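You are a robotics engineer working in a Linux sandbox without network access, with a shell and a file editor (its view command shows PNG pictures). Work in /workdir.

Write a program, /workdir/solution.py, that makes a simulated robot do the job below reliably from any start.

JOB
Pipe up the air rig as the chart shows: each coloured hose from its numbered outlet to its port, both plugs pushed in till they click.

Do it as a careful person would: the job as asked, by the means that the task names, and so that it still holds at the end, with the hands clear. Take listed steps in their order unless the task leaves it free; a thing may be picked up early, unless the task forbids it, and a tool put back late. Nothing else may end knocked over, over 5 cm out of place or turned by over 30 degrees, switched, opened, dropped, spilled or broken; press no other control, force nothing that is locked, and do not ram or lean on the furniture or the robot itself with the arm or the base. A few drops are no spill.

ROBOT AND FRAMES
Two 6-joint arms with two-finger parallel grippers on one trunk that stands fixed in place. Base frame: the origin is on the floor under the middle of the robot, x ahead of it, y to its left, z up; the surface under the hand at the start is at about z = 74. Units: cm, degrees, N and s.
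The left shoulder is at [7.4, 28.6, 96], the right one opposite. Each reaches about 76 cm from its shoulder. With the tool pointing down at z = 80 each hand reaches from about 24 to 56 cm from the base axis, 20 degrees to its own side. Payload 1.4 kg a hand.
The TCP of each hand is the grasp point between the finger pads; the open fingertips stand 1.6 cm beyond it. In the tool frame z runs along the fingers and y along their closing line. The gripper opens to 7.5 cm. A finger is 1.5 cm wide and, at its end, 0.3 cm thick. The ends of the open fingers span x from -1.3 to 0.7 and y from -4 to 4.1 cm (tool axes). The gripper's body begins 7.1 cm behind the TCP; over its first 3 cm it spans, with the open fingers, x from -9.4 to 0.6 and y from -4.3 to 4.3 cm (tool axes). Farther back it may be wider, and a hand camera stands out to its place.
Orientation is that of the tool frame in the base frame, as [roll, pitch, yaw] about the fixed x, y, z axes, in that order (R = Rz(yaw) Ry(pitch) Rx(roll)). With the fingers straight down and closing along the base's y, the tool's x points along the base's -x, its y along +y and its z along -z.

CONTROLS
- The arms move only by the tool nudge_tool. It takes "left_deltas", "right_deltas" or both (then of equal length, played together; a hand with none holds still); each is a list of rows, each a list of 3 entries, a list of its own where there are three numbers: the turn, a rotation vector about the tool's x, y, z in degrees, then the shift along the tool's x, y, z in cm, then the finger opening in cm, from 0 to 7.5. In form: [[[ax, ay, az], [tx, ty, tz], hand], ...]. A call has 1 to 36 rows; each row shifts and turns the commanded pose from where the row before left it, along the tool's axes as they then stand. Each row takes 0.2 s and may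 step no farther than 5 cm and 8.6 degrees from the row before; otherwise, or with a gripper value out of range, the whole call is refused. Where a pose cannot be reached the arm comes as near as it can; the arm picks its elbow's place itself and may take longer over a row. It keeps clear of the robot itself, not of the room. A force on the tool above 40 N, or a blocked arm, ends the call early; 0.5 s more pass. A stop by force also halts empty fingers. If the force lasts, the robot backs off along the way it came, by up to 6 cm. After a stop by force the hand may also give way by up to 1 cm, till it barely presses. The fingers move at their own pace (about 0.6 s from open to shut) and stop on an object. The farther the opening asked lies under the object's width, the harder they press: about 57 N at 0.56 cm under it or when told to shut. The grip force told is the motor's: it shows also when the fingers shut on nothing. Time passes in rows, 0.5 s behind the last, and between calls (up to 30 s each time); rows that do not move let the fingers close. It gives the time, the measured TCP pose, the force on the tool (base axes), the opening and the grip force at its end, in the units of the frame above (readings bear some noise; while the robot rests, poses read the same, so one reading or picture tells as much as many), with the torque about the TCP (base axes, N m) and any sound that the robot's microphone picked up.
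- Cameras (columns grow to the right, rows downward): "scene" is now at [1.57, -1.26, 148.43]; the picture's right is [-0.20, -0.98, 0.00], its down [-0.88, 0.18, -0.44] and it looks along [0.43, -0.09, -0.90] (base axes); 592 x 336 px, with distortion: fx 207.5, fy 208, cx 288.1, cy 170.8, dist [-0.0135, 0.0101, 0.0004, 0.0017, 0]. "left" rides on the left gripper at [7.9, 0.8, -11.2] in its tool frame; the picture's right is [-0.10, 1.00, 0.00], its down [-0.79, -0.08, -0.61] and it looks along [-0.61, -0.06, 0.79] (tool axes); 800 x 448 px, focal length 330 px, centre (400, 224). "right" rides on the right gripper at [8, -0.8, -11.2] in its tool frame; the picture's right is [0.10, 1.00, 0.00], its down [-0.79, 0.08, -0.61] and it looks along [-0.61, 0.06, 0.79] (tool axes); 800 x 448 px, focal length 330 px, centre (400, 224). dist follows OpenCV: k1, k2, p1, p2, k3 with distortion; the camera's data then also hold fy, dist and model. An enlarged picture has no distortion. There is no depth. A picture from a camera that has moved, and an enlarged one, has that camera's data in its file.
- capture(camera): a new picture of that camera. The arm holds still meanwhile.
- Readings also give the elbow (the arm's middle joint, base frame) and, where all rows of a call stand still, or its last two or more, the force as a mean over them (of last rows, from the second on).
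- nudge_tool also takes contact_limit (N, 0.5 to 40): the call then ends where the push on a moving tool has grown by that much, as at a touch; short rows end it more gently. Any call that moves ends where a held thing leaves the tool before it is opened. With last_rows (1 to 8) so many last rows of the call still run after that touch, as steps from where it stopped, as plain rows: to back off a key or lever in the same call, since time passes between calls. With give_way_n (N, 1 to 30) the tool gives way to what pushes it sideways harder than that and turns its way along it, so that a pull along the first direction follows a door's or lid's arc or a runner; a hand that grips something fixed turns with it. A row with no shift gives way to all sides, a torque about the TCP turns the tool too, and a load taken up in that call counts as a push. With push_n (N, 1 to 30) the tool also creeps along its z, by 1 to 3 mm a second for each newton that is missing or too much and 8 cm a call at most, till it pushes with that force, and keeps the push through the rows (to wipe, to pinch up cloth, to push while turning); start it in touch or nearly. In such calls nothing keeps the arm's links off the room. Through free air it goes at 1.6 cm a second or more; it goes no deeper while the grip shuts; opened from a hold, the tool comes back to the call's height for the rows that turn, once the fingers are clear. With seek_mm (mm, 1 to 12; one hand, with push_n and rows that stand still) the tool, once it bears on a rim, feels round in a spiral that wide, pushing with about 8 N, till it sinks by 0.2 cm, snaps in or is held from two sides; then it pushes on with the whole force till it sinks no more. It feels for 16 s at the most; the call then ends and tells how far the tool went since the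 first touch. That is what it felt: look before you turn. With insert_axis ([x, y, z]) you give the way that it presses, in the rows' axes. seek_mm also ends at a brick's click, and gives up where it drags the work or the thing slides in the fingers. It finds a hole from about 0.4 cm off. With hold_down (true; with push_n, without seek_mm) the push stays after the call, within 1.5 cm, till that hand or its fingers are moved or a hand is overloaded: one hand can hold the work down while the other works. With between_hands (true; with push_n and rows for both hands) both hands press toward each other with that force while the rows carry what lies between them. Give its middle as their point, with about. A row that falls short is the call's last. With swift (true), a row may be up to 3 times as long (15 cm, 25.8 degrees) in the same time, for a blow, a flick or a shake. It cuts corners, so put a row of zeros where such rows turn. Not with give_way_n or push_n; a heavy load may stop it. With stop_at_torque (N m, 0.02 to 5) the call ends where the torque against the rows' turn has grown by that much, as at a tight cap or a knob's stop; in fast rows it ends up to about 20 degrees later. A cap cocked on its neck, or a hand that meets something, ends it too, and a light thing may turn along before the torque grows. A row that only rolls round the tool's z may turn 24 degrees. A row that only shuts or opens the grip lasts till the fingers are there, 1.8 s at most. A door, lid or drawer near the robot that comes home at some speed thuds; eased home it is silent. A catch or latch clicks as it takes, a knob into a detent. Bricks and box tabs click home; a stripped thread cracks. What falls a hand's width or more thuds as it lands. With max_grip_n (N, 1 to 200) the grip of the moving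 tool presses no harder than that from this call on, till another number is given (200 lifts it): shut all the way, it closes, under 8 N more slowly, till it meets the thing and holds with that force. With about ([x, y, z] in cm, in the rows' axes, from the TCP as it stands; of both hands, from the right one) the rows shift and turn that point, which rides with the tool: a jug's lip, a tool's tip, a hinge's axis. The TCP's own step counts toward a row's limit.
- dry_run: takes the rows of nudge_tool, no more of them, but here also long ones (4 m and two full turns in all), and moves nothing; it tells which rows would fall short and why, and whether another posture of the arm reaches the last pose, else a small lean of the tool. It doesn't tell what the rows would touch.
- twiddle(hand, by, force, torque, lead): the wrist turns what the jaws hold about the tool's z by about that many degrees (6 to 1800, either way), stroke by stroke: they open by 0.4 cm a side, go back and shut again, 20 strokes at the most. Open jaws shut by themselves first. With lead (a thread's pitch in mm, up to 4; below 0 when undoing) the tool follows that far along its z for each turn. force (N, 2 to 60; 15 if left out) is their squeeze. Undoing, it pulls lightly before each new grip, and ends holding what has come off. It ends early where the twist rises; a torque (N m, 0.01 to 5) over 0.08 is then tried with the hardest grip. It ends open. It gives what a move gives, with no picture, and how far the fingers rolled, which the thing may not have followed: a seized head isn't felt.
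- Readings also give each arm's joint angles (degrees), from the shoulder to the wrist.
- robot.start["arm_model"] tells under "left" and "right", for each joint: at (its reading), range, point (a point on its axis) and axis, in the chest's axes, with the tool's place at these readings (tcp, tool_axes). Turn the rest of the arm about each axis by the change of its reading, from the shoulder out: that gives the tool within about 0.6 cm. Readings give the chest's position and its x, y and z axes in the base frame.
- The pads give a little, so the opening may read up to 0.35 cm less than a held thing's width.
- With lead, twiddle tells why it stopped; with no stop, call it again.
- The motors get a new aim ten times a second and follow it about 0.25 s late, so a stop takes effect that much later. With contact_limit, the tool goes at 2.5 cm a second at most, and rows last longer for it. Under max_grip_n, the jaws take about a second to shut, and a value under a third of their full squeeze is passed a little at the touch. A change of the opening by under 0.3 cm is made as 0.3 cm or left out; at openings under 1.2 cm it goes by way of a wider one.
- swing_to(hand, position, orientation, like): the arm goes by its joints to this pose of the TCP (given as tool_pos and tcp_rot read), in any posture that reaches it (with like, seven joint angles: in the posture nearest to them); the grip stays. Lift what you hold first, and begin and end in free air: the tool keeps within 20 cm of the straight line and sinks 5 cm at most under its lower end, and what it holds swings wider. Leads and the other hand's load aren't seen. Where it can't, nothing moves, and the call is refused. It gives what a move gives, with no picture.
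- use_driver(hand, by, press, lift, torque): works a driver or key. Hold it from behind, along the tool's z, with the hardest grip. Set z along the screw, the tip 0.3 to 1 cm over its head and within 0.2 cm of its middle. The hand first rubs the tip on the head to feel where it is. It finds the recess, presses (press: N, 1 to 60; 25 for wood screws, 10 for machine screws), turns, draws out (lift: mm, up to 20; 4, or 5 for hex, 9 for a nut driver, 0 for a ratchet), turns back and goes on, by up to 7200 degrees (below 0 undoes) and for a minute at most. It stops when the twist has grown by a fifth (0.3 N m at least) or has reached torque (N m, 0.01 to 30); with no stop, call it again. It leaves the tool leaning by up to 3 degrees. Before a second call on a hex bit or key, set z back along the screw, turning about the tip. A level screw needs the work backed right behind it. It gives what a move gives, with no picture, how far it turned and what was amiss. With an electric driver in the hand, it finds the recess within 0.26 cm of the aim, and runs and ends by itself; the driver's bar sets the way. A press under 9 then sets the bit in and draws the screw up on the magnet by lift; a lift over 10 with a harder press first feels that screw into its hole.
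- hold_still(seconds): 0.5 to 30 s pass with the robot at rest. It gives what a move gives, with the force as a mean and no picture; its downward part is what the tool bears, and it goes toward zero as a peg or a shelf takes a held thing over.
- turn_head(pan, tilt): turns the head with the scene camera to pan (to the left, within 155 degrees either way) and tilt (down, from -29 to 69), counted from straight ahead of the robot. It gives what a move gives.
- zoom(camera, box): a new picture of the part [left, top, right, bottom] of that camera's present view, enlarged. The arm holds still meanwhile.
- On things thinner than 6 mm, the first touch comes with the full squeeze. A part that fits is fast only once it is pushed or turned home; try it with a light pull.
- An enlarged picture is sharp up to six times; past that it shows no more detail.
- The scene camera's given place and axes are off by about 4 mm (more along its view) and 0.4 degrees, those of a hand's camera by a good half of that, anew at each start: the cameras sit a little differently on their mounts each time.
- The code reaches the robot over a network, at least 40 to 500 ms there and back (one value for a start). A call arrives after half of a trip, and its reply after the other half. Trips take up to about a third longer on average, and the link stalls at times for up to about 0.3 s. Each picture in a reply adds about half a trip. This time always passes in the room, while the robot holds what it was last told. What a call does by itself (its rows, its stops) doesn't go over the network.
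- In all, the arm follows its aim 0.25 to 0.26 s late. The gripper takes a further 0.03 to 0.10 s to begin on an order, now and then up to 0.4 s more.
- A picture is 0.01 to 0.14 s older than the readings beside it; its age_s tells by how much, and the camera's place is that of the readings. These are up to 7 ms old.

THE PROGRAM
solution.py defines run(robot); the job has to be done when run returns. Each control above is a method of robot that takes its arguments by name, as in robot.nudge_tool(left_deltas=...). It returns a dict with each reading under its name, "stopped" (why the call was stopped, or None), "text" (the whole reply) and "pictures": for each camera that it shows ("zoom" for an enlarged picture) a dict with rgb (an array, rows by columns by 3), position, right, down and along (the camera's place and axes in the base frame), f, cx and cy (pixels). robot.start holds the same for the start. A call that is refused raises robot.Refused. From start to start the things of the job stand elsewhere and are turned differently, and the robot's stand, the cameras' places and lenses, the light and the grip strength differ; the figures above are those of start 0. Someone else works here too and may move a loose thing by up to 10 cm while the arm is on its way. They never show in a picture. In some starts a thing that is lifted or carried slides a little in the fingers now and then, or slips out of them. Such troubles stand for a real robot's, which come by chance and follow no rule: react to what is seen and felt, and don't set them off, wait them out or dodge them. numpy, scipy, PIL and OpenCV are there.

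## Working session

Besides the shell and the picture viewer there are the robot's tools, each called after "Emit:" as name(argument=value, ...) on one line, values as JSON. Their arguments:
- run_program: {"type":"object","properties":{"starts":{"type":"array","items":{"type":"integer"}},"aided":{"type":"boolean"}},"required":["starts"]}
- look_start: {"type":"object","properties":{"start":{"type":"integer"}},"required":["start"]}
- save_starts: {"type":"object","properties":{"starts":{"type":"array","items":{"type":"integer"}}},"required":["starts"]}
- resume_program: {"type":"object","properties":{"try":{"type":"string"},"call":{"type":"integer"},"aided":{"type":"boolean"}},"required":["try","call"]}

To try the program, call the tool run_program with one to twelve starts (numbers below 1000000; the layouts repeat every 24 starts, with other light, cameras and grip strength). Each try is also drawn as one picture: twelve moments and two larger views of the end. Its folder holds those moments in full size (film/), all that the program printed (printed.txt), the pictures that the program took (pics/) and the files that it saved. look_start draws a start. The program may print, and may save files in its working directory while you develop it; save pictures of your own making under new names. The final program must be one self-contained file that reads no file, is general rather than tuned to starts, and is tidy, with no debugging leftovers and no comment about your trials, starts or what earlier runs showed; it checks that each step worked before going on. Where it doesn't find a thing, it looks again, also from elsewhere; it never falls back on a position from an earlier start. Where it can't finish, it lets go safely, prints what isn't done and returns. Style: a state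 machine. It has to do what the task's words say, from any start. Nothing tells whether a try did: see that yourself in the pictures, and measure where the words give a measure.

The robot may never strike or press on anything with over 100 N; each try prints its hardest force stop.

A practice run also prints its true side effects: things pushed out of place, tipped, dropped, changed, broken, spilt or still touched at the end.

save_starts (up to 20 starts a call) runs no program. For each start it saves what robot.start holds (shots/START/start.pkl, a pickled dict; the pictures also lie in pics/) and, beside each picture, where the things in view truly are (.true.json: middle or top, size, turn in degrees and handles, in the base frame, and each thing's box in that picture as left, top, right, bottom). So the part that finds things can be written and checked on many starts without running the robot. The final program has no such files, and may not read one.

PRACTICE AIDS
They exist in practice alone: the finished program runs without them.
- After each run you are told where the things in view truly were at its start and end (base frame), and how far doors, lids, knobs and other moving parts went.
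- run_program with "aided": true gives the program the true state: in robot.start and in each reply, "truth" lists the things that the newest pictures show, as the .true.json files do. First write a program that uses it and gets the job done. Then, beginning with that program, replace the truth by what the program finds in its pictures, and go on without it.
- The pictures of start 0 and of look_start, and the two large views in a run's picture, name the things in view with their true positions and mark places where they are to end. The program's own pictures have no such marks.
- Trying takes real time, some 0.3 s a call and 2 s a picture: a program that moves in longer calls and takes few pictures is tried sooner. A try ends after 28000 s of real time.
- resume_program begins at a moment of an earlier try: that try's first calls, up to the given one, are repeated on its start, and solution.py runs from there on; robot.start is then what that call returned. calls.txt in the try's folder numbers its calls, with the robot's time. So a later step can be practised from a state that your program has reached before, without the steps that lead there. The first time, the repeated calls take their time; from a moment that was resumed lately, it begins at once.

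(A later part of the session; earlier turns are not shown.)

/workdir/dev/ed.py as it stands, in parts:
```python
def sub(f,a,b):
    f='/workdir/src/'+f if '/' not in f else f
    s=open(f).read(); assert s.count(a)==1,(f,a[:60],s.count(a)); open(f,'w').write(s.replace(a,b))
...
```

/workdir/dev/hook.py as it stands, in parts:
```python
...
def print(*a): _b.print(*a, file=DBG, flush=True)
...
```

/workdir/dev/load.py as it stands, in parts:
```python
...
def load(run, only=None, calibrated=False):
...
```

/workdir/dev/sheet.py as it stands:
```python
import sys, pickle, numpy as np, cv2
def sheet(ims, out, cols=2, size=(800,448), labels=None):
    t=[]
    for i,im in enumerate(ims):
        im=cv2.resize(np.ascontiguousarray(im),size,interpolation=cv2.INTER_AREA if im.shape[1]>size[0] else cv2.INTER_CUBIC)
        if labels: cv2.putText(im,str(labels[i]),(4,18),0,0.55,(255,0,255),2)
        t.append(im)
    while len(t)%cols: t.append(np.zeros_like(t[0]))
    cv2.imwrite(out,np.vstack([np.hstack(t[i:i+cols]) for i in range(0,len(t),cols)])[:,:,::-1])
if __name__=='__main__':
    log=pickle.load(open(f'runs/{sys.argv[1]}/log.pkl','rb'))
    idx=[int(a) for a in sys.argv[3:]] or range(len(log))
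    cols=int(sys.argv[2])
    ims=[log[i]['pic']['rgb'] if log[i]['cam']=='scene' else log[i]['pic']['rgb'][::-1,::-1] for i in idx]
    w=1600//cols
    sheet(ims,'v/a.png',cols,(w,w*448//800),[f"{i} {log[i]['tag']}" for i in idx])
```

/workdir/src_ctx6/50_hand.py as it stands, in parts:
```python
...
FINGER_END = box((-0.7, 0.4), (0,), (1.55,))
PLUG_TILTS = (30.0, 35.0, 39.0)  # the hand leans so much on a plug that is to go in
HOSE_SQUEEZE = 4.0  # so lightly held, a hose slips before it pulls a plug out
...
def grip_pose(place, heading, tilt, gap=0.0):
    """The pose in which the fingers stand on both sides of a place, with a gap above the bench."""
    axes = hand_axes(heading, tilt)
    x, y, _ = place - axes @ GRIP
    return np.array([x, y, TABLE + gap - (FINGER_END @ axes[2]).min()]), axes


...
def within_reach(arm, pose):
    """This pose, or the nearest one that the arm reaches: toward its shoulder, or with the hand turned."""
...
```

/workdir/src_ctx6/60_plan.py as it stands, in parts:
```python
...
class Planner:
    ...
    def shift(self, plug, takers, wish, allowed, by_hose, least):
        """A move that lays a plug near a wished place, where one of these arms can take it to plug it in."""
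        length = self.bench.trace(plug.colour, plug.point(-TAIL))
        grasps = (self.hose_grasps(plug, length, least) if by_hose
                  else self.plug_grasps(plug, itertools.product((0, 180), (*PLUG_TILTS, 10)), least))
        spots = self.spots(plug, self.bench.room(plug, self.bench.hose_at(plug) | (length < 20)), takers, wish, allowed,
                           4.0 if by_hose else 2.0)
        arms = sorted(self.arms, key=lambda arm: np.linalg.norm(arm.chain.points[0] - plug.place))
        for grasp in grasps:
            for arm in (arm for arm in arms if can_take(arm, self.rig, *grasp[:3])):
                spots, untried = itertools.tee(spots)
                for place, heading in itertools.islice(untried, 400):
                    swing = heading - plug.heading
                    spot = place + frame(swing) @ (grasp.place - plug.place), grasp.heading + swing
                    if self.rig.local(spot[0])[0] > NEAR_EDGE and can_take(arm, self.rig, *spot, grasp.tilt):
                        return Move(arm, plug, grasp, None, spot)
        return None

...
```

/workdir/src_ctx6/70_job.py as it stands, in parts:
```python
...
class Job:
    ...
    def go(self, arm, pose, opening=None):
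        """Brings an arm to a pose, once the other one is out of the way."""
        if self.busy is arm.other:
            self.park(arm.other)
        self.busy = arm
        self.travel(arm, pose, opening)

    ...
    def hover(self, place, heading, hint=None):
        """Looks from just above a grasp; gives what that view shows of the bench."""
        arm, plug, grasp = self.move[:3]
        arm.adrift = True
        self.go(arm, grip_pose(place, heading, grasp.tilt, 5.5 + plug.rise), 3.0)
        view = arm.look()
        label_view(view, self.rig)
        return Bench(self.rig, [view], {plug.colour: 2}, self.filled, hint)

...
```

```bash
cd /workdir && ls runs | tail -12; ls runs/029_start9 | head -60; tail -40 runs/029_start9/dbg.txt | cut -c1-220
```

```text
027_start7
027_start8
027_start9
028_start8
029_start10
029_start12
029_start14
029_start15
029_start16
029_start2
029_start6
029_start9
calls.txt
dbg.txt
film
film.png
log.pkl
map00.png
map01.png
map02.png
map03.png
map04.png
map05.png
map06.png
map07.png
map08.png
map09.png
map10.png
map11.png
map12.png
map13.png
map14.png
map15.png
pics
printed.txt
solution.py
#12 call 577 t 1205 n=4 cpu 0.1 left yellow [57.37 31.35] h21 t30 o3.0  -> 3
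  settled 0.27 [-0.05 -0.01  0.26]
  held [-0.46 -0.01  1.38] pitch 1.6 score 0.45 hole [0.02 0.1 ] tip [-1.9   0.16 -0.2 ]
    poke 0 [0.32 0.01 0.18] lead [-0.21  0.29]
    F 12 [ 1.18 -0.05  0.25] [-10.7   0.9   1.2]      -> [0.99 0.05 0.13]
    F 21 [ 2.08 -0.03  0.35] [-32.9   9.6   0.2]  SNAP    -> [1.64 0.2  0.16]
    -> [ 1.33 -0.16  0.12]
    F 12 [ 1.82 -0.04  0.26] [-16.8   2.5   1.2]      -> [1.56 0.15 0.17]
The yellow plug has clicked into 3
#13 call 619 t 1293 n=3 cpu 0.0 right yellow r0.6 [41.19 13.25] h78 t30 o1.4  -> SWING OVER
  settled 0.41 [0.19 0.2  0.3 ]
  held [-0.06  0.06  1.01] pitch -11.2 score 0.31 hole [-0.09 -0.09] tip [-2.27  0.52  0.44]
    poke 0 [-0.23 -0.08  0.19] lead [-0.42  0.07]
    F 12 [ 0.54 -0.14  0.41] [-16.3  -2.6   4.8]      -> [ 0.26 -0.16  0.2 ]
    F 21 [ 0.93 -0.07  0.32] [-0.4  1.1  0.6] STOP SNAP    -> [ 0.76 -0.09  0.19]
    -> [0.71 0.1  0.2 ]
    F 12 [1.01 0.07 0.41] [-22.1  -1.7   4.2]      -> [0.77 0.01 0.2 ]
The yellow plug has clicked into SWING OVER
#14 call 662 t 1381 n=2 cpu 0.0 right green [ 43.6  -29.59] h41 t30 o3.0  -> SWING HOME
  settled 0.25 [ 0.07 -0.02  0.24]
  held [-0.28  0.03  1.28] pitch 0.2 score 0.35 hole [-0.01 -0.08] tip [-2.09  0.07  0.01]
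    poke 0 [0.22 0.04 0.17] lead [0.01 0.18]
    F 12 [1.06 0.12 0.39] [-16.   -1.1   0.9]      -> [0.77 0.08 0.17]
    F 21 [1.49 0.08 0.29] [-0.6  0.3 -0.5] STOP SNAP    -> [1.3  0.06 0.15]
    -> [1.28 0.05 0.15]
    F 12 [1.64 0.1  0.36] [-23.7  -1.4   0.7]      -> [1.34 0.06 0.16]
The green plug has clicked into SWING HOME
#15 call 708 t 1476 n=1 cpu 0.0 right green [ 42.03 -39.84] h-76 t30 o3.0  -> 5
  settled 0.33 [ 0.21 -0.08  0.24]
  held [-0.26 -0.03  1.25] pitch -0.2 score 0.31 hole [ 0.03 -0.03] tip [-2.48 -0.48 -0.29]
    poke 0 [-0.07  0.17  0.29] lead [0.41 0.43]
    F 12 [-0.09  0.17  0.24] [0.1 0.9 0. ] STOP     -> [-0.14  0.17  0.2 ]
  held [-0.36  0.02  1.38] pitch 0.3 score 0.35 hole [ 0.04 -0.04] tip [-1.7   0.02  0.09]
    poke 1 [ 0.19 -0.07  0.24] lead [0.24 0.26]
    F 12 [ 1.15 -0.06  0.28] [-10.4  -0.9   1.6]      -> [ 0.95 -0.15  0.17]
    F 21 [ 1.99 -0.18  0.48] [-32.3  -8.2   0.8]  SNAP    -> [ 1.59 -0.26  0.2 ]
    -> [1.35 0.19 0.14]
    F 12 [ 1.72 -0.13  0.3 ] [-23.6  -5.9   2.3]      -> [ 1.53 -0.21  0.16]
The green plug has clicked into 5
All hoses are plugged in.
```

```bash
cd /workdir && ls runs/029_start9/film runs/029_start9/pics | tail -30; python - <<'E'
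import pickle
d=pickle.load(open('runs/029_start9/log.pkl','rb'))
L=d['log']
for e in L[-8:]:
    print(e['n'],e['side'],e['tag'])
t=L[-1]['truth']
print(type(t))
import json
print(json.dumps(t)[:3000])
E
```

```text
763_left.json
763_left.png
766_left.json
766_left.png
768_left.json
768_left.png
770_left.json
770_left.png
774_right.json
774_right.png
784_zoom.json
784_zoom.png
790_zoom.json
790_zoom.png
804_right.json
804_right.png
806_right.json
806_right.png
808_right.json
808_right.png
810_right.json
810_right.png
814_left.json
814_left.png
816_left.json
816_left.png
818_left.json
818_left.png
820_left.json
820_left.png
741 right survey
743 right survey
745 right survey
747 right survey
751 left survey
753 left survey
755 left survey
757 left survey
<class 'list'>
[{"name": "blue air hose", "centre": [41.8, 11.8, 75.9], "corners": [[35.2, 14.4, 74.2], [34.8, 11.2, 74.8], [50.1, 8.3, 77.5], [50.1, 13.8, 77.6]], "top_z": 77.6}, {"name": "blue hose plug", "centre": [52.4, 8.2, 77.6], "size": [1.3, 1.3, 5.0], "yaw": -91.0, "tilt": 91, "foot_top_z": [76.9, 78.3]}, {"name": "blue hose plug", "centre": [52.4, 13.8, 77.6], "size": [1.3, 1.3, 5.0], "yaw": -90.0, "tilt": 90, "foot_top_z": [76.9, 78.3]}, {"name": "red air hose", "centre": [43.0, 11.5, 76.2], "corners": [[50.1, 18.7, 77.6], [37.0, 12.3, 74.2], [36.9, 9.7, 75.0], [50.1, 4.4, 77.6]], "top_z": 77.6}, {"name": "red hose plug", "centre": [52.4, 4.4, 77.6], "size": [1.3, 1.3, 5.0], "yaw": -91.0, "tilt": 90, "foot_top_z": [76.9, 78.3]}, {"name": "red hose plug", "centre": [52.4, 18.8, 77.6], "size": [1.3, 1.3, 5.0], "yaw": -89.0, "tilt": 90, "foot_top_z": [76.9, 78.3]}, {"name": "yellow air hose", "centre": [44.9, -11.8, 76.5], "corners": [[50.1, 0.5, 77.6], [47.9, -0.1, 77.8], [39.8, -17.2, 75.7], [50.1, -19.6, 77.6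]], "top_z": 77.8}, {"name": "yellow hose plug", "centre": [52.4, 0.6, 77.6], "size": [1.3, 1.3, 5.0], "yaw": 91.0, "tilt": 90, "foot_top_z": [76.9, 78.3]}, {"name": "yellow hose plug", "centre": [52.4, -19.7, 77.6], "size": [1.3, 1.3, 5.0], "yaw": -102.0, "tilt": 90, "foot_top_z": [76.9, 78.3]}, {"name": "black air hose", "centre": [42.4, -8.7, 75.6], "corners": [[50.1, -3.2, 77.5], [36.0, -7.4, 74.6], [36.1, -10.7, 74.2], [50.1, -13.2, 77.6]], "top_z": 77.6}, {"name": "black hose plug", "centre": [52.4, -13.2, 77.6], "size": [1.3, 1.3, 5.0], "yaw": -91.0, "tilt": 91, "foot_top_z": [76.9, 78.3]}, {"name": "black hose plug", "centre": [52.4, -3.2, 77.6], "size": [1.3, 1.3, 5.0], "yaw": -90.0, "tilt": 91, "foot_top_z": [76.9, 78.3]}, {"name": "green air hose", "centre": [42.8, -14.2, 77.1], "corners": [[50.1, -7.0, 77.7], [35.9, -10.2, 76.4], [47.4, -24.0, 77.7], [50.1, -24.8, 77.5]], "top_z": 78.3}, {"name": "green hose plug", "centre": [52.4, -24.8, 77.6], "size": [1.3, 1.3, 5.0], "yaw": 89.0, "tilt": 90, "foot_top_z": [76.9, 78.2]}, {"name": "green hose plug", "centre": [52.4, -7.0, 77.6], "size": [1.3, 1.3, 5.0], "yaw": 90.0, "tilt": 90, "foot_top_z": [76.9, 78.3]}, {"name": "air chart", "centre": [78.9, -8.3, 87.3], "size": [42.0, 19.3, 26.5], "yaw": -88.0, "tilt": 0, "foot_top_z": [74.0, 100.5]}]
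```

```bash
cd /workdir/dev && python - <<'E'
from ed import *
sub('50_hand.py','PLUG_TILTS = (30.0, 35.0, 39.0)  # the hand leans so much on a plug that is to go in','PLUG_TILTS = (30.0, 35.0)  # the hand leans so much on a plug that is to go in\nSHIFT_TILTS = (*PLUG_TILTS, 39.0, 10.0)  # and on one that is only to be laid elsewhere')
sub('60_plan.py','itertools.product((0, 180), (*PLUG_TILTS, 10))','itertools.product((0, 180), SHIFT_TILTS)')
sub('70_job.py','self.go(arm, grip_pose(place, heading, grasp.tilt, 5.5 + plug.rise), 3.0)','self.go(arm, within_reach(arm, grip_pose(place, heading, grasp.tilt, 5.5 + plug.rise)), 3.0)')
E
cat ed.py; cd .. && sh dev/b.sh && grep -n "SHIFT_TILTS" src/*.py
```

```text
def sub(f,a,b):
    f='/workdir/src/'+f if '/' not in f else f
    s=open(f).read(); assert s.count(a)==1,(f,a[:60],s.count(a)); open(f,'w').write(s.replace(a,b))
def between(f,a,z,b):
    f='/workdir/src/'+f if '/' not in f else f
    s=open(f).read(); assert s.count(a)==1,(f,a,s.count(a)); i=s.index(a); j=s.index(z,i+1) if z else len(s); open(f,'w').write(s[:i]+b+s[j:])
src/50_hand.py:8:SHIFT_TILTS = (*PLUG_TILTS, 39.0, 10.0)  # and on one that is only to be laid elsewhere
src/60_plan.py:142:                  else self.plug_grasps(plug, itertools.product((0, 180), SHIFT_TILTS), least))
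```

Emit:
run_program(starts=[17,18,19,20,21,22,23,4,8], aided=true)

```text
start 17: the program ran to its end; ended at 1267 s after 743 calls; force stops 0; side effects: none; picture: runs/030_start17/film.png
truly, at the start (base frame, cm): blue air hose middle [38.8, 1.0, 74.3]; blue hose plug middle [50.7, 2.3, 74.6], turned -101.0 degrees; blue hose plug middle [49.1, -4.7, 74.6], turned -99.0 degrees; red air hose middle [35.5, -4.5, 74.5]; red hose plug middle [46.9, -0.9, 74.6], turned -88.0 degrees; red hose plug middle [46.9, -8.1, 74.6], turned -90.0 degrees; yellow air hose middle [39.2, 44.9, 74.3]; yellow hose plug middle [52.7, 46.9, 74.6], turned -97.0 degrees; yellow hose plug middle [51.9, 39.8, 74.6], turned -97.0 degrees; black air hose middle [35.3, 12.4, 74.3]; black hose plug middle [46.6, 16.4, 74.6], turned -88.0 degrees; black hose plug middle [46.9, 9.2, 74.6], turned -88.0 degrees; green air hose middle [56.1, -20.4, 74.3]; green hose plug middle [69.2, -15.2, 74.6], turned -105.0 degrees; green hose plug middle [67.4, -22.1, 74.6], turned -105.0 degrees
truly, at the end (base frame, cm): blue air hose middle [41.8, 20.9, 76.0]; blue hose plug middle [52.4, 18.2, 77.6], turned -90.0 degrees; red air hose middle [43.1, 21.9, 76.1]; red hose plug middle [52.4, 14.4, 77.6], turned -90.0 degrees; yellow air hose middle [42.5, -0.2, 76.2]; yellow hose plug middle [52.4, -9.8, 77.6], turned -90.0 degrees; yellow hose plug middle [52.4, 10.6, 77.6], turned -90.0 degrees; black air hose middle [42.4, 1.7, 75.8]; black hose plug middle [52.4, -3.2, 77.6], turned -90.0 degrees; black hose plug middle [52.4, 6.8, 77.6], turned -90.0 degrees; green air hose middle [42.0, -6.4, 76.2]; green hose plug middle [52.4, -14.8, 77.6], turned -91.0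 degrees; green hose plug middle [52.4, 3.0, 77.6], turned -90.0 degrees
calls 743 t 1267.2 cpu 46.9 lllll+++++++l.+h++ 10

start 18: the program ran to its end; ended at 2354 s after 1306 calls; force stops 2, the hardest at 40 N; side effects: none; picture: runs/030_start18/film.png
truly, at the start (base frame, cm): blue air hose middle [29.3, -2.8, 74.3]; blue hose plug middle [40.8, 0.4, 74.6], turned -92.0 degrees; blue hose plug middle [40.5, -6.8, 74.6], turned -92.0 degrees; red air hose middle [28.5, -17.8, 74.3]; red hose plug middle [39.4, -13.0, 74.6], turned -84.0 degrees; red hose plug middle [40.2, -20.2, 74.6], turned -84.0 degrees; yellow air hose middle [36.1, 31.3, 74.3]; yellow hose plug middle [49.7, 29.9, 74.6], turned -111.0 degrees; yellow hose plug middle [47.1, 23.2, 74.6], turned -111.0 degrees; black air hose middle [32.6, 12.1, 74.3]; black hose plug middle [44.6, 12.5, 74.6], turned -105.0 degrees; black hose plug middle [42.6, 5.5, 74.6], turned -105.0 degrees; green air hose middle [28.6, -35.8, 74.3]; green hose plug middle [39.8, -27.9, 74.6], turned -70.0 degrees; green hose plug middle [42.3, -34.7, 74.6], turned -70.0 degrees; air chart middle [70.7, -8.7, 87.3], turned -93.0 degrees
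truly, at the end (base frame, cm): blue air hose middle [36.8, 11.9, 76.0]; blue hose plug middle [47.4, 8.2, 77.6], turned -90.0 degrees; blue hose plug middle [47.4, 13.8, 77.6], turned -90.0 degrees; red air hose middle [38.0, 11.6, 76.3]; red hose plug middle [47.4, 4.4, 77.6], turned -90.0 degrees; red hose plug middle [47.4, 18.8, 77.6], turned -90.0 degrees; yellow air hose middle [36.9, -9.7, 76.7]; yellow hose plug middle [47.4, 0.6, 77.6], turned -90.0 degrees; yellow hose plug middle [47.4, -19.8, 77.6], turned -90.0 degrees; black air hose middle [37.3, -8.6, 76.0]; black hose plug middle [47.4, -13.2, 77.6], turned -91.0 degrees; black hose plug middle [47.4, -3.2, 77.6], turned -89.0 degrees; green air hose middle [36.5, -16.1, 76.1]; green hose plug middle [47.4, -24.8, 77.6], turned -90.0 degrees; green hose plug middle [47.4, -7.0, 77.6], turned -90.0 degrees
calls 1306 t 2354.4 cpu 82.1 llll++.WPl+++.WPRl++hhRhhh+hhhhW..WPlW.WPlh+++ 10

start 19: the program ran to its end; ended at 1330 s after 643 calls; force stops 0; side effects: none; picture: runs/030_start19/film.png
truly, at the start (base frame, cm): blue air hose middle [36.5, 8.4, 74.3]; blue hose plug middle [46.2, 15.4, 74.6], turned -71.0 degrees; blue hose plug middle [48.5, 8.6, 74.6], turned -71.0 degrees; red air hose middle [36.2, -4.5, 74.3]; red hose plug middle [46.7, 1.1, 74.6], turned -80.0 degrees; red hose plug middle [48.0, -6.0, 74.6], turned -80.0 degrees; yellow air hose middle [45.3, 48.3, 74.3]; yellow hose plug middle [58.7, 45.8, 74.6], turned -116.0 degrees; yellow hose plug middle [55.5, 39.3, 74.6], turned -116.0 degrees; black air hose middle [39.1, 31.2, 74.3]; black hose plug middle [50.8, 29.0, 74.6], turned -118.0 degrees; black hose plug middle [47.4, 22.7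, 74.6], turned -118.0 degrees; green air hose middle [37.5, -16.1, 74.3]; green hose plug middle [50.6, -19.9, 74.6], turned -121.0 degrees; green hose plug middle [46.9, -26.1, 74.6], turned -121.0 degrees
truly, at the end (base frame, cm): blue air hose middle [41.8, 27.1, 75.9]; blue hose plug middle [52.4, 23.3, 77.6], turned -92.0 degrees; blue hose plug middle [52.4, 28.8, 77.6], turned -90.0 degrees; red air hose middle [43.1, 26.4, 76.3]; red hose plug middle [52.4, 19.4, 77.6], turned -90.0 degrees; red hose plug middle [52.4, 33.8, 77.6], turned -89.0 degrees; yellow air hose middle [42.7, 4.4, 76.6]; yellow hose plug middle [52.4, 15.6, 77.6], turned -89.0 degrees; yellow hose plug middle [52.4, -4.8, 77.6], turned 90.0 degrees; black air hose middle [42.3, 6.4, 76.0]; black hose plug middle [52.4, 1.8, 77.6], turned -90.0 degrees; black hose plug middle [52.4, 11.8, 77.6], turned -90.0 degrees; green air hose middle [41.5, -0.6, 76.4]; green hose plug middle [52.4, -9.8, 77.6], turned -90.0 degrees; green hose plug middle [52.4, 8.0, 77.5], turned -90.0 degrees
calls 643 t 1330.2 cpu 40.5 l..++l+++++h++l+ 10

start 20: the program ran to its end; ended at 2021 s after 1025 calls; force stops 1, the hardest at 40 N; side effects: none; picture: runs/030_start20/film.png
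truly, at the start (base frame, cm): blue air hose middle [29.6, 14.4, 74.3]; blue hose plug middle [41.4, 15.9, 74.6], turned -100.0 degrees; blue hose plug middle [40.2, 8.8, 74.6], turned -100.0 degrees; red air hose middle [33.0, -4.1, 74.3]; red hose plug middle [44.9, -2.8, 74.6], turned -102.0 degrees; red hose plug middle [43.4, -9.9, 74.6], turned -102.0 degrees; yellow air hose middle [30.9, 34.1, 74.4]; yellow hose plug middle [40.0, 44.0, 74.6], turned -57.0 degrees; yellow hose plug middle [44.0, 38.1, 74.6], turned -58.0 degrees; black air hose middle [27.9, 28.0, 74.4]; black hose plug middle [40.5, 30.8, 74.7], turned -92.0 degrees; black hose plug middle [37.3, 20.0, 74.6], turned -111.0 degrees; green air hose middle [31.9, -26.0, 74.3]; green hose plug middle [43.8, -19.3, 74.6], turned -76.0 degrees; green hose plug middle [45.6, -26.3, 74.6], turned -76.0 degrees
truly, at the end (base frame, cm): blue air hose middle [36.8, 26.8, 76.0]; blue hose plug middle [47.4, 23.2, 77.6], turned -90.0 degrees; blue hose plug middle [47.4, 28.8, 77.6], turned -90.0 degrees; red air hose middle [38.0, 26.6, 76.2]; red hose plug middle [47.4, 19.4, 77.6], turned -90.0 degrees; red hose plug middle [47.4, 33.8, 77.6], turned -89.0 degrees; yellow air hose middle [34.7, 13.5, 76.4]; yellow hose plug middle [47.4, 15.6, 77.6], turned -89.0 degrees; yellow hose plug middle [37.3, 20.7, 75.5], turned 23.0 degrees; black air hose middle [37.3, 7.0, 75.9]; black hose plug middle [47.4, 1.8, 77.6], turned -91.0 degrees; black hose plug middle [47.4, 11.8, 77.6], turned -89.0 degrees; green air hose middle [36.5, -1.1, 76.0]; green hose plug middle [47.4, -9.8, 77.6], turned -90.0 degrees; green hose plug middle [47.4, 8.0, 77.6], turned -90.0 degrees
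calls 1025 t 2020.6 cpu 75.4 lllRl++++.+..+l+l.WPlRhW.WPlRRR++RRR 9

start 21: the program ran to its end; ended at 2074 s after 963 calls; force stops 1, the hardest at 40 N; side effects: none; picture: runs/030_start21/film.png
truly, at the start (base frame, cm): blue air hose middle [32.1, -5.2, 74.5]; blue hose plug middle [44.8, -2.1, 74.6], turned -89.0 degrees; blue hose plug middle [41.9, -10.6, 74.6], turned -95.0 degrees; red air hose middle [25.8, -4.3, 74.3]; red hose plug middle [36.8, 0.5, 74.6], turned -84.0 degrees; red hose plug middle [37.5, -6.5, 74.6], turned -85.0 degrees; yellow air hose middle [37.6, 27.7, 74.3]; yellow hose plug middle [47.8, 36.1, 74.6], turned -61.0 degrees; yellow hose plug middle [51.4, 29.8, 74.6], turned -61.0 degrees; black air hose middle [29.8, 17.4, 74.3]; black hose plug middle [40.4, 22.7, 74.6], turned -81.0 degrees; black hose plug middle [41.6, 15.6, 74.6], turned -81.0 degrees; green air hose middle [29.2, -23.4, 74.3]; green hose plug middle [42.4, -26.9, 74.6], turned -120.0 degrees; green hose plug middle [38.8, -33.1, 74.6], turned -120.0 degrees
truly, at the end (base frame, cm): blue air hose middle [36.9, 16.9, 76.0]; blue hose plug middle [47.4, 13.2, 77.6], turned -90.0 degrees; blue hose plug middle [47.4, 18.8, 77.6], turned -90.0 degrees; red air hose middle [38.0, 16.6, 76.3]; red hose plug middle [47.4, 9.4, 77.6], turned -90.0 degrees; red hose plug middle [47.4, 23.8, 77.6], turned -90.0 degrees; yellow air hose middle [37.7, -5.9, 76.8]; yellow hose plug middle [47.4, 5.6, 77.6], turned -89.0 degrees; yellow hose plug middle [47.4, -14.8, 77.6], turned 38.0 degrees; black air hose middle [37.3, -3.7, 76.0]; black hose plug middle [47.4, -8.2, 77.6], turned -90.0 degrees; black hose plug middle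 [47.4, 1.8, 77.6], turned -90.0 degrees; green air hose middle [36.3, -10.9, 76.6]; green hose plug middle [47.4, -19.8, 77.6], turned -90.0 degrees; green hose plug middle [47.4, -2.0, 77.6], turned -90.0 degrees
calls 963 t 2073.5 cpu 60.4 lll+W.WPl......PlW.WPlW.WPlW.WPl..++++++l.+++ 10

start 22: the program ran to its end; ended at 1533 s after 892 calls; force stops 0; side effects: none; picture: runs/030_start22/film.png
truly, at the start (base frame, cm): blue air hose middle [33.6, -1.5, 74.5]; blue hose plug middle [44.2, 3.4, 74.6], turned -81.0 degrees; blue hose plug middle [45.3, -3.7, 74.6], turned -81.0 degrees; red air hose middle [31.1, -18.1, 74.3]; red hose plug middle [42.1, -13.7, 74.6], turned -86.0 degrees; red hose plug middle [42.7, -20.8, 74.6], turned -86.0 degrees; yellow air hose middle [31.3, 26.5, 74.3]; yellow hose plug middle [43.8, 32.0, 74.6], turned -82.0 degrees; yellow hose plug middle [44.8, 24.9, 74.6], turned -82.0 degrees; black air hose middle [28.0, 9.0, 74.3]; black hose plug middle [39.9, 8.2, 74.6], turned -111.0 degrees; black hose plug middle [37.3, 1.5, 74.6], turned -111.0 degrees; green air hose middle [55.9, -36.4, 74.3]; green hose plug middle [67.5, -28.5, 74.6], turned -76.0 degrees; green hose plug middle [69.2, -35.5, 74.6], turned -76.0 degrees
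truly, at the end (base frame, cm): blue air hose middle [36.6, 5.2, 75.9]; blue hose plug middle [47.4, 8.8, 77.6], turned -90.0 degrees; blue hose plug middle [47.4, 3.2, 77.6], turned -90.0 degrees; red air hose middle [37.9, 7.0, 76.8]; red hose plug middle [47.4, -0.6, 77.6], turned -90.0 degrees; red hose plug middle [47.4, 13.8, 77.6], turned -90.0 degrees; yellow air hose middle [36.4, -13.8, 77.4]; yellow hose plug middle [47.4, -24.8, 77.6], turned -90.0 degrees; yellow hose plug middle [47.4, -4.4, 77.6], turned -90.0 degrees; black air hose middle [38.4, -11.1, 76.3]; black hose plug middle [47.4, -8.2, 77.6], turned -90.0 degrees; black hose plug middle [47.4, -18.1, 77.6], turned 78.0 degrees; green air hose middle [37.4, -19.8, 77.2]; green hose plug middle [47.4, -12.0, 77.6], turned -90.0 degrees; green hose plug middle [47.4, -29.8, 77.6], turned -91.0 degrees
calls 892 t 1533.2 cpu 53.2 lll+++h......WPlPlh.+++++h+l+T+ 10

start 23: the program ran to its end; ended at 1507 s after 853 calls; force stops 1, the hardest at 40 N; side effects: none; picture: runs/030_start23/film.png
truly, at the start (base frame, cm): blue air hose middle [34.2, 0.8, 74.3]; blue hose plug middle [45.6, 4.2, 74.6], turned -90.0 degrees; blue hose plug middle [45.5, -3.0, 74.6], turned -90.0 degrees; red air hose middle [31.6, -17.0, 74.3]; red hose plug middle [40.3, -8.9, 74.6], turned -65.0 degrees; red hose plug middle [43.4, -15.4, 74.6], turned -65.0 degrees; yellow air hose middle [44.3, 27.9, 74.3]; yellow hose plug middle [53.6, 37.2, 74.6], turned -54.0 degrees; black air hose middle [29.9, 10.0, 74.3]; black hose plug middle [40.4, 15.8, 74.6], turned -78.0 degrees; black hose plug middle [41.8, 8.8, 74.6], turned -78.0 degrees; green air hose middle [57.0, -37.0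, 74.3]; green hose plug middle [65.8, -26.6, 74.6], turned -55.0 degrees; green hose plug middle [69.9, -32.5, 74.6], turned -55.0 degrees
truly, at the end (base frame, cm): blue air hose middle [36.8, 16.6, 76.0]; blue hose plug middle [47.4, 13.2, 77.6], turned -90.0 degrees; blue hose plug middle [47.4, 18.8, 77.6], turned -90.0 degrees; red air hose middle [38.0, 16.4, 76.2]; red hose plug middle [47.4, 9.4, 77.6], turned -90.0 degrees; red hose plug middle [47.4, 23.8, 77.5], turned -89.0 degrees; yellow air hose middle [37.8, -5.4, 77.0]; yellow hose plug middle [47.4, 5.6, 77.6], turned -90.0 degrees; yellow hose plug middle [47.4, -14.8, 77.6], turned 74.0 degrees; black air hose middle [36.2, -3.5, 75.8]; black hose plug middle [47.4, 1.8, 77.6], turned -90.0 degrees; black hose plug middle [47.3, -8.2, 77.6], turned -90.0 degrees; green air hose middle [36.3, -10.8, 76.6]; green hose plug middle [47.4, -19.8, 77.6], turned -90.0 degrees; green hose plug middle [47.4, -2.0, 77.6], turned -90.0 degrees
calls 853 t 1507.4 cpu 50.1 ll+l++++..+..WPl+l...+RR..WPlh++ 10

start 4: the program ran to its end; ended at 1394 s after 690 calls; force stops 0; side effects: none; picture: runs/030_start4/film.png
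truly, at the start (base frame, cm): blue air hose middle [28.0, 3.2, 74.3]; blue hose plug middle [40.1, 6.0, 74.6], turned -90.0 degrees; blue hose plug middle [38.5, 1.0, 74.6], turned -80.0 degrees; red air hose middle [32.8, -7.9, 74.3]; red hose plug middle [44.6, -10.8, 74.6], turned -115.0 degrees; red hose plug middle [40.5, -16.7, 74.6], turned -123.0 degrees; yellow air hose middle [48.9, 43.5, 74.3]; yellow hose plug middle [61.3, 37.9, 74.6], turned -130.0 degrees; yellow hose plug middle [56.7, 32.3, 74.6], turned -130.0 degrees; black air hose middle [32.8, 27.0, 74.3]; black hose plug middle [44.2, 23.5, 74.6], turned -125.0 degrees; black hose plug middle [40.1, 17.6, 74.6], turned -125.0 degrees; green air hose middle [34.2, -18.0, 74.3]; green hose plug middle [47.0, -22.7, 74.6], turned -125.0 degrees; green hose plug middle [42.9, -28.6, 74.6], turned -125.0 degrees
truly, at the end (base frame, cm): blue air hose middle [36.9, 17.0, 76.1]; blue hose plug middle [47.4, 13.2, 77.6], turned -90.0 degrees; blue hose plug middle [47.4, 18.8, 77.6], turned -90.0 degrees; red air hose middle [38.0, 16.6, 76.3]; red hose plug middle [47.4, 9.4, 77.6], turned -90.0 degrees; red hose plug middle [47.4, 23.8, 77.6], turned -90.0 degrees; yellow air hose middle [37.3, -5.1, 76.1]; yellow hose plug middle [47.4, -14.8, 77.6], turned -90.0 degrees; yellow hose plug middle [47.4, 5.6, 77.6], turned -89.0 degrees; black air hose middle [37.4, -3.3, 75.7]; black hose plug middle [47.4, -8.2, 77.6], turned -90.0 degrees; black hose plug middle [47.4, 1.8, 77.6], turned -89.0 degrees; green air hose middle [39.2, -7.1, 77.1]; green hose plug middle [47.4, -2.0, 77.6], turned -90.0 degrees; green hose plug middle [47.4, -19.8, 77.6], turned -91.0 degrees
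calls 690 t 1394.3 cpu 43.3 ll++l++++h+l++h+ 10

start 8: the program ran to its end; ended at 1246 s after 746 calls; force stops 2, the hardest at 40 N; side effects: none; picture: runs/030_start8/film.png
truly, at the start (base frame, cm): blue air hose middle [38.9, 3.7, 74.3]; blue hose plug middle [50.6, 6.4, 74.6], turned -94.0 degrees; blue hose plug middle [50.0, -0.8, 74.6], turned -94.0 degrees; red air hose middle [25.9, -4.3, 74.3]; red hose plug middle [35.9, 3.3, 74.7], turned -67.0 degrees; red hose plug middle [37.6, -5.2, 74.6], turned -75.0 degrees; yellow air hose middle [54.4, 32.3, 74.3]; yellow hose plug middle [64.5, 41.4, 74.6], turned -64.0 degrees; yellow hose plug middle [67.7, 34.9, 74.6], turned -64.0 degrees; black air hose middle [39.7, 13.8, 74.3]; black hose plug middle [47.1, 23.1, 74.6], turned -56.0 degrees; black hose plug middle [51.2, 17.2, 74.6], turned -56.0 degrees; green air hose middle [33.4, -27.8, 74.3]; green hose plug middle [47.0, -26.6, 74.6], turned -100.0 degrees; green hose plug middle [45.8, -33.7, 74.6], turned -100.0 degrees
truly, at the end (base frame, cm): blue air hose middle [41.9, 15.3, 75.8]; blue hose plug middle [52.4, 13.2, 77.6], turned -90.0 degrees; blue hose plug middle [52.4, 18.8, 77.6], turned -90.0 degrees; red air hose middle [41.4, 16.6, 76.1]; red hose plug middle [52.4, 23.8, 77.6], turned -90.0 degrees; red hose plug middle [52.4, 9.4, 77.6], turned -90.0 degrees; yellow air hose middle [43.9, -5.4, 76.6]; yellow hose plug middle [52.4, 5.6, 77.6], turned -90.0 degrees; yellow hose plug middle [52.4, -14.8, 77.6], turned -90.0 degrees; black air hose middle [42.5, -4.6, 76.0]; black hose plug middle [52.4, -8.2, 77.6], turned -90.0 degrees; black hose plug middle [52.4, 1.8, 77.6], turned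 -89.0 degrees; green air hose middle [41.4, -10.9, 76.5]; green hose plug middle [52.4, -19.8, 77.6], turned -90.0 degrees; green hose plug middle [52.4, -2.0, 77.6], turned -90.0 degrees
calls 746 t 1246.1 cpu 50.0 lll++++R++h+RRh+++ 10
```

```bash
cd /workdir && grep -v "SHOWN" runs/030_start21/dbg.txt | cut -c1-170 | sed -n 1,135p
```

```text
rig [47.3   5.41 -0.11] 2 [array([ 0.03,  0.06,  0.13,  0.07, -0.07,  0.  ]), array([ 0.01,  0.04, -0.07,  0.03, -0.15, -0.01])]
chart 36 {'blue': ('1', 'LID DOWN'), 'red': ('2', 'LID UP'), 'yellow': ('3', 'SWING OVER'), 'black': ('4', 'CLAMP SHUT'), 'green': ('5', 'SWING HOME')}
#0 call 53 t 102 n=10 cpu 0.1 left yellow [45.96 36.08] h29 t30 o3.0  -> (array([39., 38.]), 30)
  settled 0.15 [ 0.05 -0.04  0.13]
#1 call 85 t 168 n=10 cpu 0.1 left black [38.54 22.25] h11 t30 o3.0  -> (array([40., 33.]), 15)
  settled 0.20 [-0.    0.01  0.19]
#2 call 118 t 236 n=10 cpu 0.2 left black [39.43 15.59] h-25 t30 o3.0  -> (array([34., 40.]), 0)
  settled 0.29 [-0.21  0.06  0.18]
#3 call 151 t 306 n=10 cpu 0.1 left blue [42.71 -2.29] h-0 t30 o3.0  -> 1
  settled 0.42 [ 0.12 -0.22  0.34]
  held [-0.05 -0.04  1.14] pitch -0.7 score 0.48 hole [ 0.08 -0.09] tip [-2.21 -0.13 -0.02]
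    poke 0 [0.21 0.03 0.2 ] lead [0.  0.2]
    F 12 [1.05 0.03 0.35] [-13.3   2.    1.9]      -> [0.84 0.12 0.19]
    F 21 [ 1.53 -0.01  0.29] [-1.1 -2.8  0.8] STOP SNAP    -> [1.34 0.02 0.18]
    -> [ 1.24 -0.19  0.16]
    F 12 [1.63 0.11 0.35] [-20.6   4.5   0.2]      -> [1.39 0.15 0.2 ]
The blue plug has clicked into 1
#4 call 195 t 401 n=9 cpu 0.1 left blue [38.56 -9.71] h-45 t30 o3.0  -> LID DOWN
  settled 0.44 [-0.13  0.06  0.41]
  held [-0.33 -0.06  1.28] pitch 1.9 score 0.37 hole [ 0.1  -0.13] tip [-1.82 -0.15  0.33]
    poke 0 [0.71 0.02 0.44] lead [0.01 0.04]
    F 12 [1.16 0.03 0.58] [-20.3   3.3   3. ]      -> [0.94 0.1  0.42]
    F 21 [1.61 0.13 0.76] [-33.5   6.9   4. ]      -> [1.14 0.21 0.41]
    F 23 [1.38 0.14 0.57] [-1.9 -1.5 -0.5] STOP     -> [1.14 0.14 0.41]
    F 25 [1.36 0.07 0.54] [-0.7 -2.6 -0.4] STOP     -> [1.15 0.11 0.38]
  > withdraw 221
  held [-0.43 -0.09  1.33] pitch 3.0 score 0.36 hole [ 0.1  -0.14] tip [-1.55  0.04  0.21]
    poke 1 [ 0.76 -0.    0.54] lead [0.01 0.04]
    F 12 [1.31 0.05 0.61] [-22.6   4.1   4.1]      -> [1.04 0.1  0.47]
    F 21 [1.27 0.04 0.53] [ 0.4 -1.7 -0.6] STOP     -> [1.14 0.08 0.47]
  TEXT 231 seat nudge_tool [] stopped in row 11 (left hand): the force on the tool passed its limit at 40 N (the readings are from after the
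    F 23 [1.3  0.03 0.54] [ 1.  -2.1 -0.5] STOP     -> [1.14 0.07 0.45]
    F 25 [ 1.38 -0.    0.59] [-0.7 -2.2 -1.3] STOP     -> [1.16 0.07 0.46]
  > withdraw 236
  > put_back 237
#5 call 260 t 544 n=9 cpu 0.0 left blue [38.06 -9.31] h-48 t30 o3.0  -> LID DOWN
  settled 0.50 [-0.19  0.23  0.4 ]
  held [-0.56 -0.04  1.4 ] pitch 1.3 score 0.38 hole [ 0.13 -0.13] tip [-1.53 -0.24  0.3 ]
    poke 0 [0.64 0.14 0.26] lead [0.11 0.02]
    F 12 [0.91 0.16 0.38] [-22.5   5.2   2.8]      -> [0.65 0.2  0.22]
  held [-0.54 -0.05  1.1 ] pitch 8.7 score 0.33 hole [ 0.11 -0.14] tip [-1.2  -0.06  0.33]
    poke 1 [ 0.52 -0.04  0.06] lead [-0.03 -0.11]
    F 12 [ 0.82 -0.04  0.19] [-20.3   3.8   2.1]      -> [0.51 0.01 0.02]
  held [ 0.15 -0.03  0.59] pitch -5.2 score 0.35 hole [ 0.09 -0.14] tip [-2.   -0.12 -0.85]
    poke 2 [-0.39  0.09 -0.41] lead [ 0.   -0.04]
    F 12 [-0.37  0.11 -0.38] [ 0.  -0.8 -1.7] STOP     -> [-0.47  0.15 -0.43]
  held [-0.23 -0.09  1.05] pitch -2.9 score 0.36 hole [ 0.1  -0.13] tip [-1.37 -0.23  0.82]
    poke 3 [ 0.14 -0.06  0.81] lead [-0.09  0.5 ]
    F 12 [ 0.4  -0.06  0.9 ] [-16.    0.9   8.6]      -> [ 0.13 -0.01  0.73]
  held [-0.3  -0.05  1.06] pitch -1.1 score 0.33 hole [ 0.12 -0.12] tip [-1.41 -0.04  0.03]
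    poke 4 [ 0.22 -0.05 -0.03] lead [-0.02  0.01]
    F 12 [0.5  0.04 0.23] [-18.3   1.6   0.8]      -> [ 0.2   0.08 -0.03]
  held [-0.36 -0.06  1.03] pitch 0.8 score 0.33 hole [ 0.1  -0.12] tip [-1.36  0.13  0.17]
    poke 5 [0.27 0.2  0.09] lead [ 0.02 -0.03]
    F 12 [0.57 0.39 0.28] [-22.    5.8   2.2]      -> [0.28 0.36 0.05]
  held [-0.36 -0.05  0.92] pitch 3.8 score 0.32 hole [ 0.1  -0.12] tip [-1.38 -0.2   0.2 ]
    poke 6 [ 0.23 -0.16  0.09] lead [0.02 0.01]
    F 12 [ 0.54 -0.12  0.25] [-17.6   1.1   2.8]      -> [ 0.2  -0.11  0.04]
  held [-0.2  -0.04  0.72] pitch 3.8 score 0.32 hole [ 0.1  -0.12] tip [-0.04 -0.1   0.14]
  > put_back 309
#6 call 332 t 713 n=9 cpu 0.0 left blue [37.56 -8.86] h-52 t30 o3.0  -> LID DOWN
  settled 0.40 [-0.02 -0.21  0.34]
  held [-0.27 -0.06  1.22] pitch 2.2 score 0.36 hole [ 0.12 -0.14] tip [-2.03 -0.17  0.33]
    poke 0 [0.8  0.01 0.51] lead [0.03 0.1 ]
    F 12 [1.34 0.03 0.61] [-22.4   3.8   3.4]      -> [1.07 0.11 0.43]
    F 21 [1.72 0.09 0.82] [-33.4   4.6   2.7]      -> [1.2  0.13 0.47]
    F 23 [1.38 0.07 0.55] [ 0.3 -0.9  0.3] STOP     -> [1.19 0.1  0.43]
    F 25 [1.49 0.02 0.62] [-0.5 -2.1 -0.2] STOP     -> [1.21 0.05 0.44]
  > withdraw 357
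  held [-0.25 -0.07  1.2 ] pitch 2.5 score 0.37 hole [ 0.1  -0.14] tip [-1.57 -0.04  0.29]
    poke 1 [0.79 0.01 0.51] lead [0.03 0.1 ]
    F 12 [1.27 0.04 0.62] [-22.2   4.3   3.1]      -> [1.01 0.09 0.48]
    F 21 [1.32 0.   0.57] [-1.3 -1.4  0.8] STOP     -> [1.13 0.06 0.45]
    F 23 [ 1.37 -0.01  0.61] [-0.8 -0.9 -0.2] STOP     -> [1.12 0.06 0.45]
    F 25 [ 1.41 -0.02  0.64] [-0.1 -2.4  1.3] STOP     -> [1.16 0.06 0.47]
  > withdraw 372
  > put_back 373
#7 call 396 t 853 n=9 cpu 0.0 left blue [36.8  -8.13] h-54 t30 o3.0  -> LID DOWN
  settled 0.45 [-0.15  0.15  0.4 ]
  held [-0.49 -0.06  1.36] pitch 2.4 score 0.37 hole [ 0.12 -0.12] tip [-1.64 -0.12  0.22]
    poke 0 [0.73 0.04 0.54] lead [-0.01  0.16]
    F 12 [1.34 0.06 0.58] [-22.5   5.    2.5]      -> [1.1  0.11 0.44]
    F 21 [1.36 0.03 0.53] [-1.  -1.8  0.1] STOP     -> [1.2  0.06 0.41]
    F 23 [1.43 0.02 0.56] [-0.7 -1.5 -0.3] STOP     -> [1.21 0.06 0.41]
    F 25 [ 1.45 -0.01  0.59] [-0.8 -2.4 -0.4] STOP     -> [1.21 0.04 0.41]
  > withdraw 422
  held [-0.41 -0.05  1.32] pitch 2.9 score 0.36 hole [ 0.11 -0.16] tip [-1.69 -0.04  0.33]
    poke 1 [0.67 0.03 0.62] lead [-0.01  0.16]
    F 12 [1.26 0.08 0.65] [-21.6   4.6   3.1]      -> [0.99 0.16 0.49]
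    F 21 [1.64 0.13 0.81] [-33.1   5.4   3.2]      -> [1.14 0.11 0.47]
    F 23 [1.3  0.06 0.58] [-0.9 -1.2 -0.5] STOP     -> [1.13 0.03 0.45]
    F 25 [ 1.39 -0.    0.65] [-0.9 -2.4  0.3] STOP     -> [1.13 0.06 0.47]
  > withdraw 436
  > put_back 437
#8 call 460 t 994 n=9 cpu 0.1 left blue [36.26 -7.76] h-57 t30 o3.0  -> LID DOWN
  settled 0.47 [-0.15  0.17  0.41]
  held [-0.31 -0.07  1.3 ] pitch -2.6 score 0.44 hole [ 0.09 -0.11] tip [-1.83 -0.15  0.04]
    poke 0 [0.49 0.01 0.24] lead [0.01 0.02]
    F 12 [1.35 0.04 0.37] [-16.8   2.3   0.7]      -> [1.1  0.12 0.12]
    F 21 [1.34 0.05 0.23] [ 0.3 -1.5 -0.5] STOP     -> [1.2  0.05 0.13]
    F 23 [1.43 0.04 0.29] [-1.  -2.8  0.1] STOP     -> [1.25 0.04 0.12]
    F 25 [ 1.39 -0.    0.25] [ 0.8 -1.6 -1.1] STOP     -> [1.23 0.04 0.09]
  > withdraw 487
  held [-0.37 -0.04  1.37] pitch -3.1 score 0.44 hole [ 0.11 -0.14] tip [-1.66 -0.    0.09]
    poke 1 [0.48 0.07 0.27] lead [0.01 0.02]
    F 12 [1.43 0.05 0.34] [-14.5   2.5   0.1]      -> [1.22 0.12 0.11]
    F 21 [1.94 0.16 0.52] [-33.1   3.9   2.1]      -> [1.49 0.25 0.13]
    F 23 [1.56 0.18 0.2 ] [-0.4 -1.8 -1.3] STOP     -> [1.45 0.18 0.07]
    F 25 [1.61 0.12 0.22] [-0.5 -2.  -0.4] STOP     -> [1.43 0.18 0.07]
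  > withdraw 501
  > put_back 502
#9 call 525 t 1140 n=9 cpu 0.0 left blue [35.67 -7.66] h-57 t30 o3.0  -> LID DOWN
  settled 0.35 [ 0.01 -0.04  0.35]
  held [-0.24 -0.05  1.22] pitch 1.7 score 0.38 hole [ 0.12 -0.13] tip [-1.96 -0.18  0.41]
    poke 0 [0.48 0.1  0.15] lead [ 0.03 -0.03]
    F 12 [0.77 0.22 0.35] [-19.9   3.9   3.6]      -> [0.51 0.23 0.15]
  held [ 0.15 -0.02  0.81] pitch -5.6 score 0.47 hole [ 0.13 -0.13] tip [-1.73 -0.16 -0.53]
    poke 1 [-0.08  0.01 -0.17] lead [-0.07 -0.06]
    F 12 [-0.09 -0.02 -0.15] [ 0.3 -0.9 -0.7] STOP     -> [-0.15 -0.02 -0.2 ]
  held [-0.02 -0.03  1.  ] pitch -5.6 score 0.44 hole [ 0.12 -0.12] tip [-1.45 -0.09  0.33]
    poke 2 [0.31 0.01 0.2 ] lead [-0.08  0.24]
    F 12 [1.19 0.01 0.34] [-16.2   3.6   0.7]      -> [0.96 0.02 0.12]
    F 21 [1.68 0.01 0.25] [-0.6 -0.8  0.6] STOP SNAP    -> [1.51 0.03 0.12]
    -> [ 1.43 -0.15  0.11]
    F 12 [1.78 0.08 0.31] [-20.7   2.5   1.6]      -> [1.56 0.15 0.11]
The blue plug has clicked into LID DOWN
#10 call 579 t 1259 n=8 cpu 0.1 left red [34.41  0.52] h9 t30 o2.0  -> 2
  settled 0.37 [ 0.05 -0.03  0.36]
  held [-0.19 -0.01  1.23] pitch -0.0 score 0.43 hole [ 0.05 -0.05] tip [-2.15  0.02 -0.02]
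    poke 0 [0.28 0.04 0.19] lead [-0.08  0.16]
    F 12 [1.14 0.09 0.33] [-13.2   3.6   1.1]      -> [0.92 0.14 0.17]
    F 21 [1.98 0.32 0.51] [-29.6   7.    0.1]  SNAP    -> [1.54 0.28 0.17]
    -> [ 1.31 -0.2   0.14]
    F 12 [1.72 0.2  0.26] [-21.4   6.1   2.2]      -> [1.51 0.23 0.15]
The red plug has clicked into 2
```

```bash
cd /workdir && cat dev/t_zoom.py dev/t_ins.py dev/maps.py; ls dev
```

```text
from load import *
ims=[];labs=[]
for a in sys.argv[1:]:
    run,k,js=a.split(':')
    arms,views=load(run,lambda i,l:l['tag']=='align' and l['k']==int(k)+1,True)
    for j in map(int,js.split(',')):
        v=views[j]; c,p,A=v.log['held']; h=fit_held(v,Plug(c,p,A)); pl,tool=v.tool
        w=Plug(c,pl+tool@h.place,tool@h.axes)
        t=min((t for t in v.log['truth'] if t['name']==c+' hose plug'),key=lambda t:np.linalg.norm(t['centre']-w.place))
        print(a,j,'est',w.point(0.6),'pitch %.1f'%np.degrees(np.arcsin(w.axes[2,0])),'true',t['centre'],t['yaw'],t['tilt'],'rig',v.log['rig'])
        ims.append(draw_plug(v.rgb.copy(),v,w)[:,150:650]); labs.append(f'{run[4:]} {k} {j}')
show(ims,4,labs)
import re,sys,numpy as np
rows=[]
for run in sys.argv[1:]:
    head=held=None
    for l in open(f'/workdir/runs/{run}/dbg.txt'):
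        m=re.match(r'#(\d+) .* (left|right) (\w+) \[.* t(\d+) .*-> (.*)',l)
        if m: head=(run,m[1],m[2],m[4],m[5].strip())
        m=re.match(r'  held \[(.*?)\] pitch (\S+)',l)
        if m: held=[float(a) for a in m[1].split()]+[float(m[2])]
        m=re.match(r'    F 21 \[(.*?)\] \[(.*?)\] (STOP)? ?(SNAP)?.*-> \[(.*?)\]',l)
        if m and head:
            s=-(held[0]+.45)*.866+(held[2]-1.33)*.5; h=-(held[0]+.45)*.5-(held[2]-1.33)*.866
            rows.append((s,h,held[3],bool(m[4]),bool(m[3]),float(m[2].split()[0]),float(m[5].split()[0]),head))
rows.sort()
for lo,hi in ((-2,-.6),(-.6,-.45),(-.45,-.3),(-.3,-.15),(-.15,0),(0,2)):
    r=[x for x in rows if lo<=x[0]<hi]; print(lo,hi,len(r),'snap',sum(x[3] for x in r),'stop',sum(x[4] for x in r))
for x in rows:
    if not x[3]: print('s %.2f h %.2f pitch %.1f stop %d f %.0f d %.2f'%(x[0],x[1],x[2],x[4],x[5],x[6]),*x[7])
import sys,glob,cv2
from sheet import sheet
run=sys.argv[1]; fs=sorted(glob.glob(f'/workdir/runs/{run}/map*.png'))
idx=[int(a) for a in sys.argv[2:]] or list(range(len(fs)))
cols=2 if len(idx)<=4 else 3 if len(idx)<=9 else 4
w=1600//cols
sheet([cv2.imread(fs[i])[110:570,60:1000,::-1] for i in idx],'/workdir/v/a.png',cols,(w,w*460//940),idx)
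b.sh
ba0.pkl
base.py
ed.py
exp_fric.py
exp_geo.py
exp_scene.py
exp_survey.py
fric.py
fric2.py
geo1.py
geo2.py
geo3.py
hook.py
lay.py
load.py
maps.py
obs.pkl
reach.py
sheet.py
sight.pkl
t_cal.py
t_cal2.py
t_ch0.py
t_ch1.py
t_ch2.py
t_ch3.py
t_dbg.py
t_depth.py
t_fit.py
t_fric.py
t_geom.py
t_grip.py
t_held.py
t_home.py
t_home2.py
t_hov.py
t_ins.py
t_lay.py
t_m2.py
t_model.py
t_obs.py
t_pl.py
t_plan.py
t_plug.py
t_pokes.py
t_raised.py
t_seat.py
t_second.py
t_spot.py
t_tip.py
t_tri.py
t_tri2.py
t_zoom.py
tri_027_start1.pkl
tri_027_start7.pkl
```

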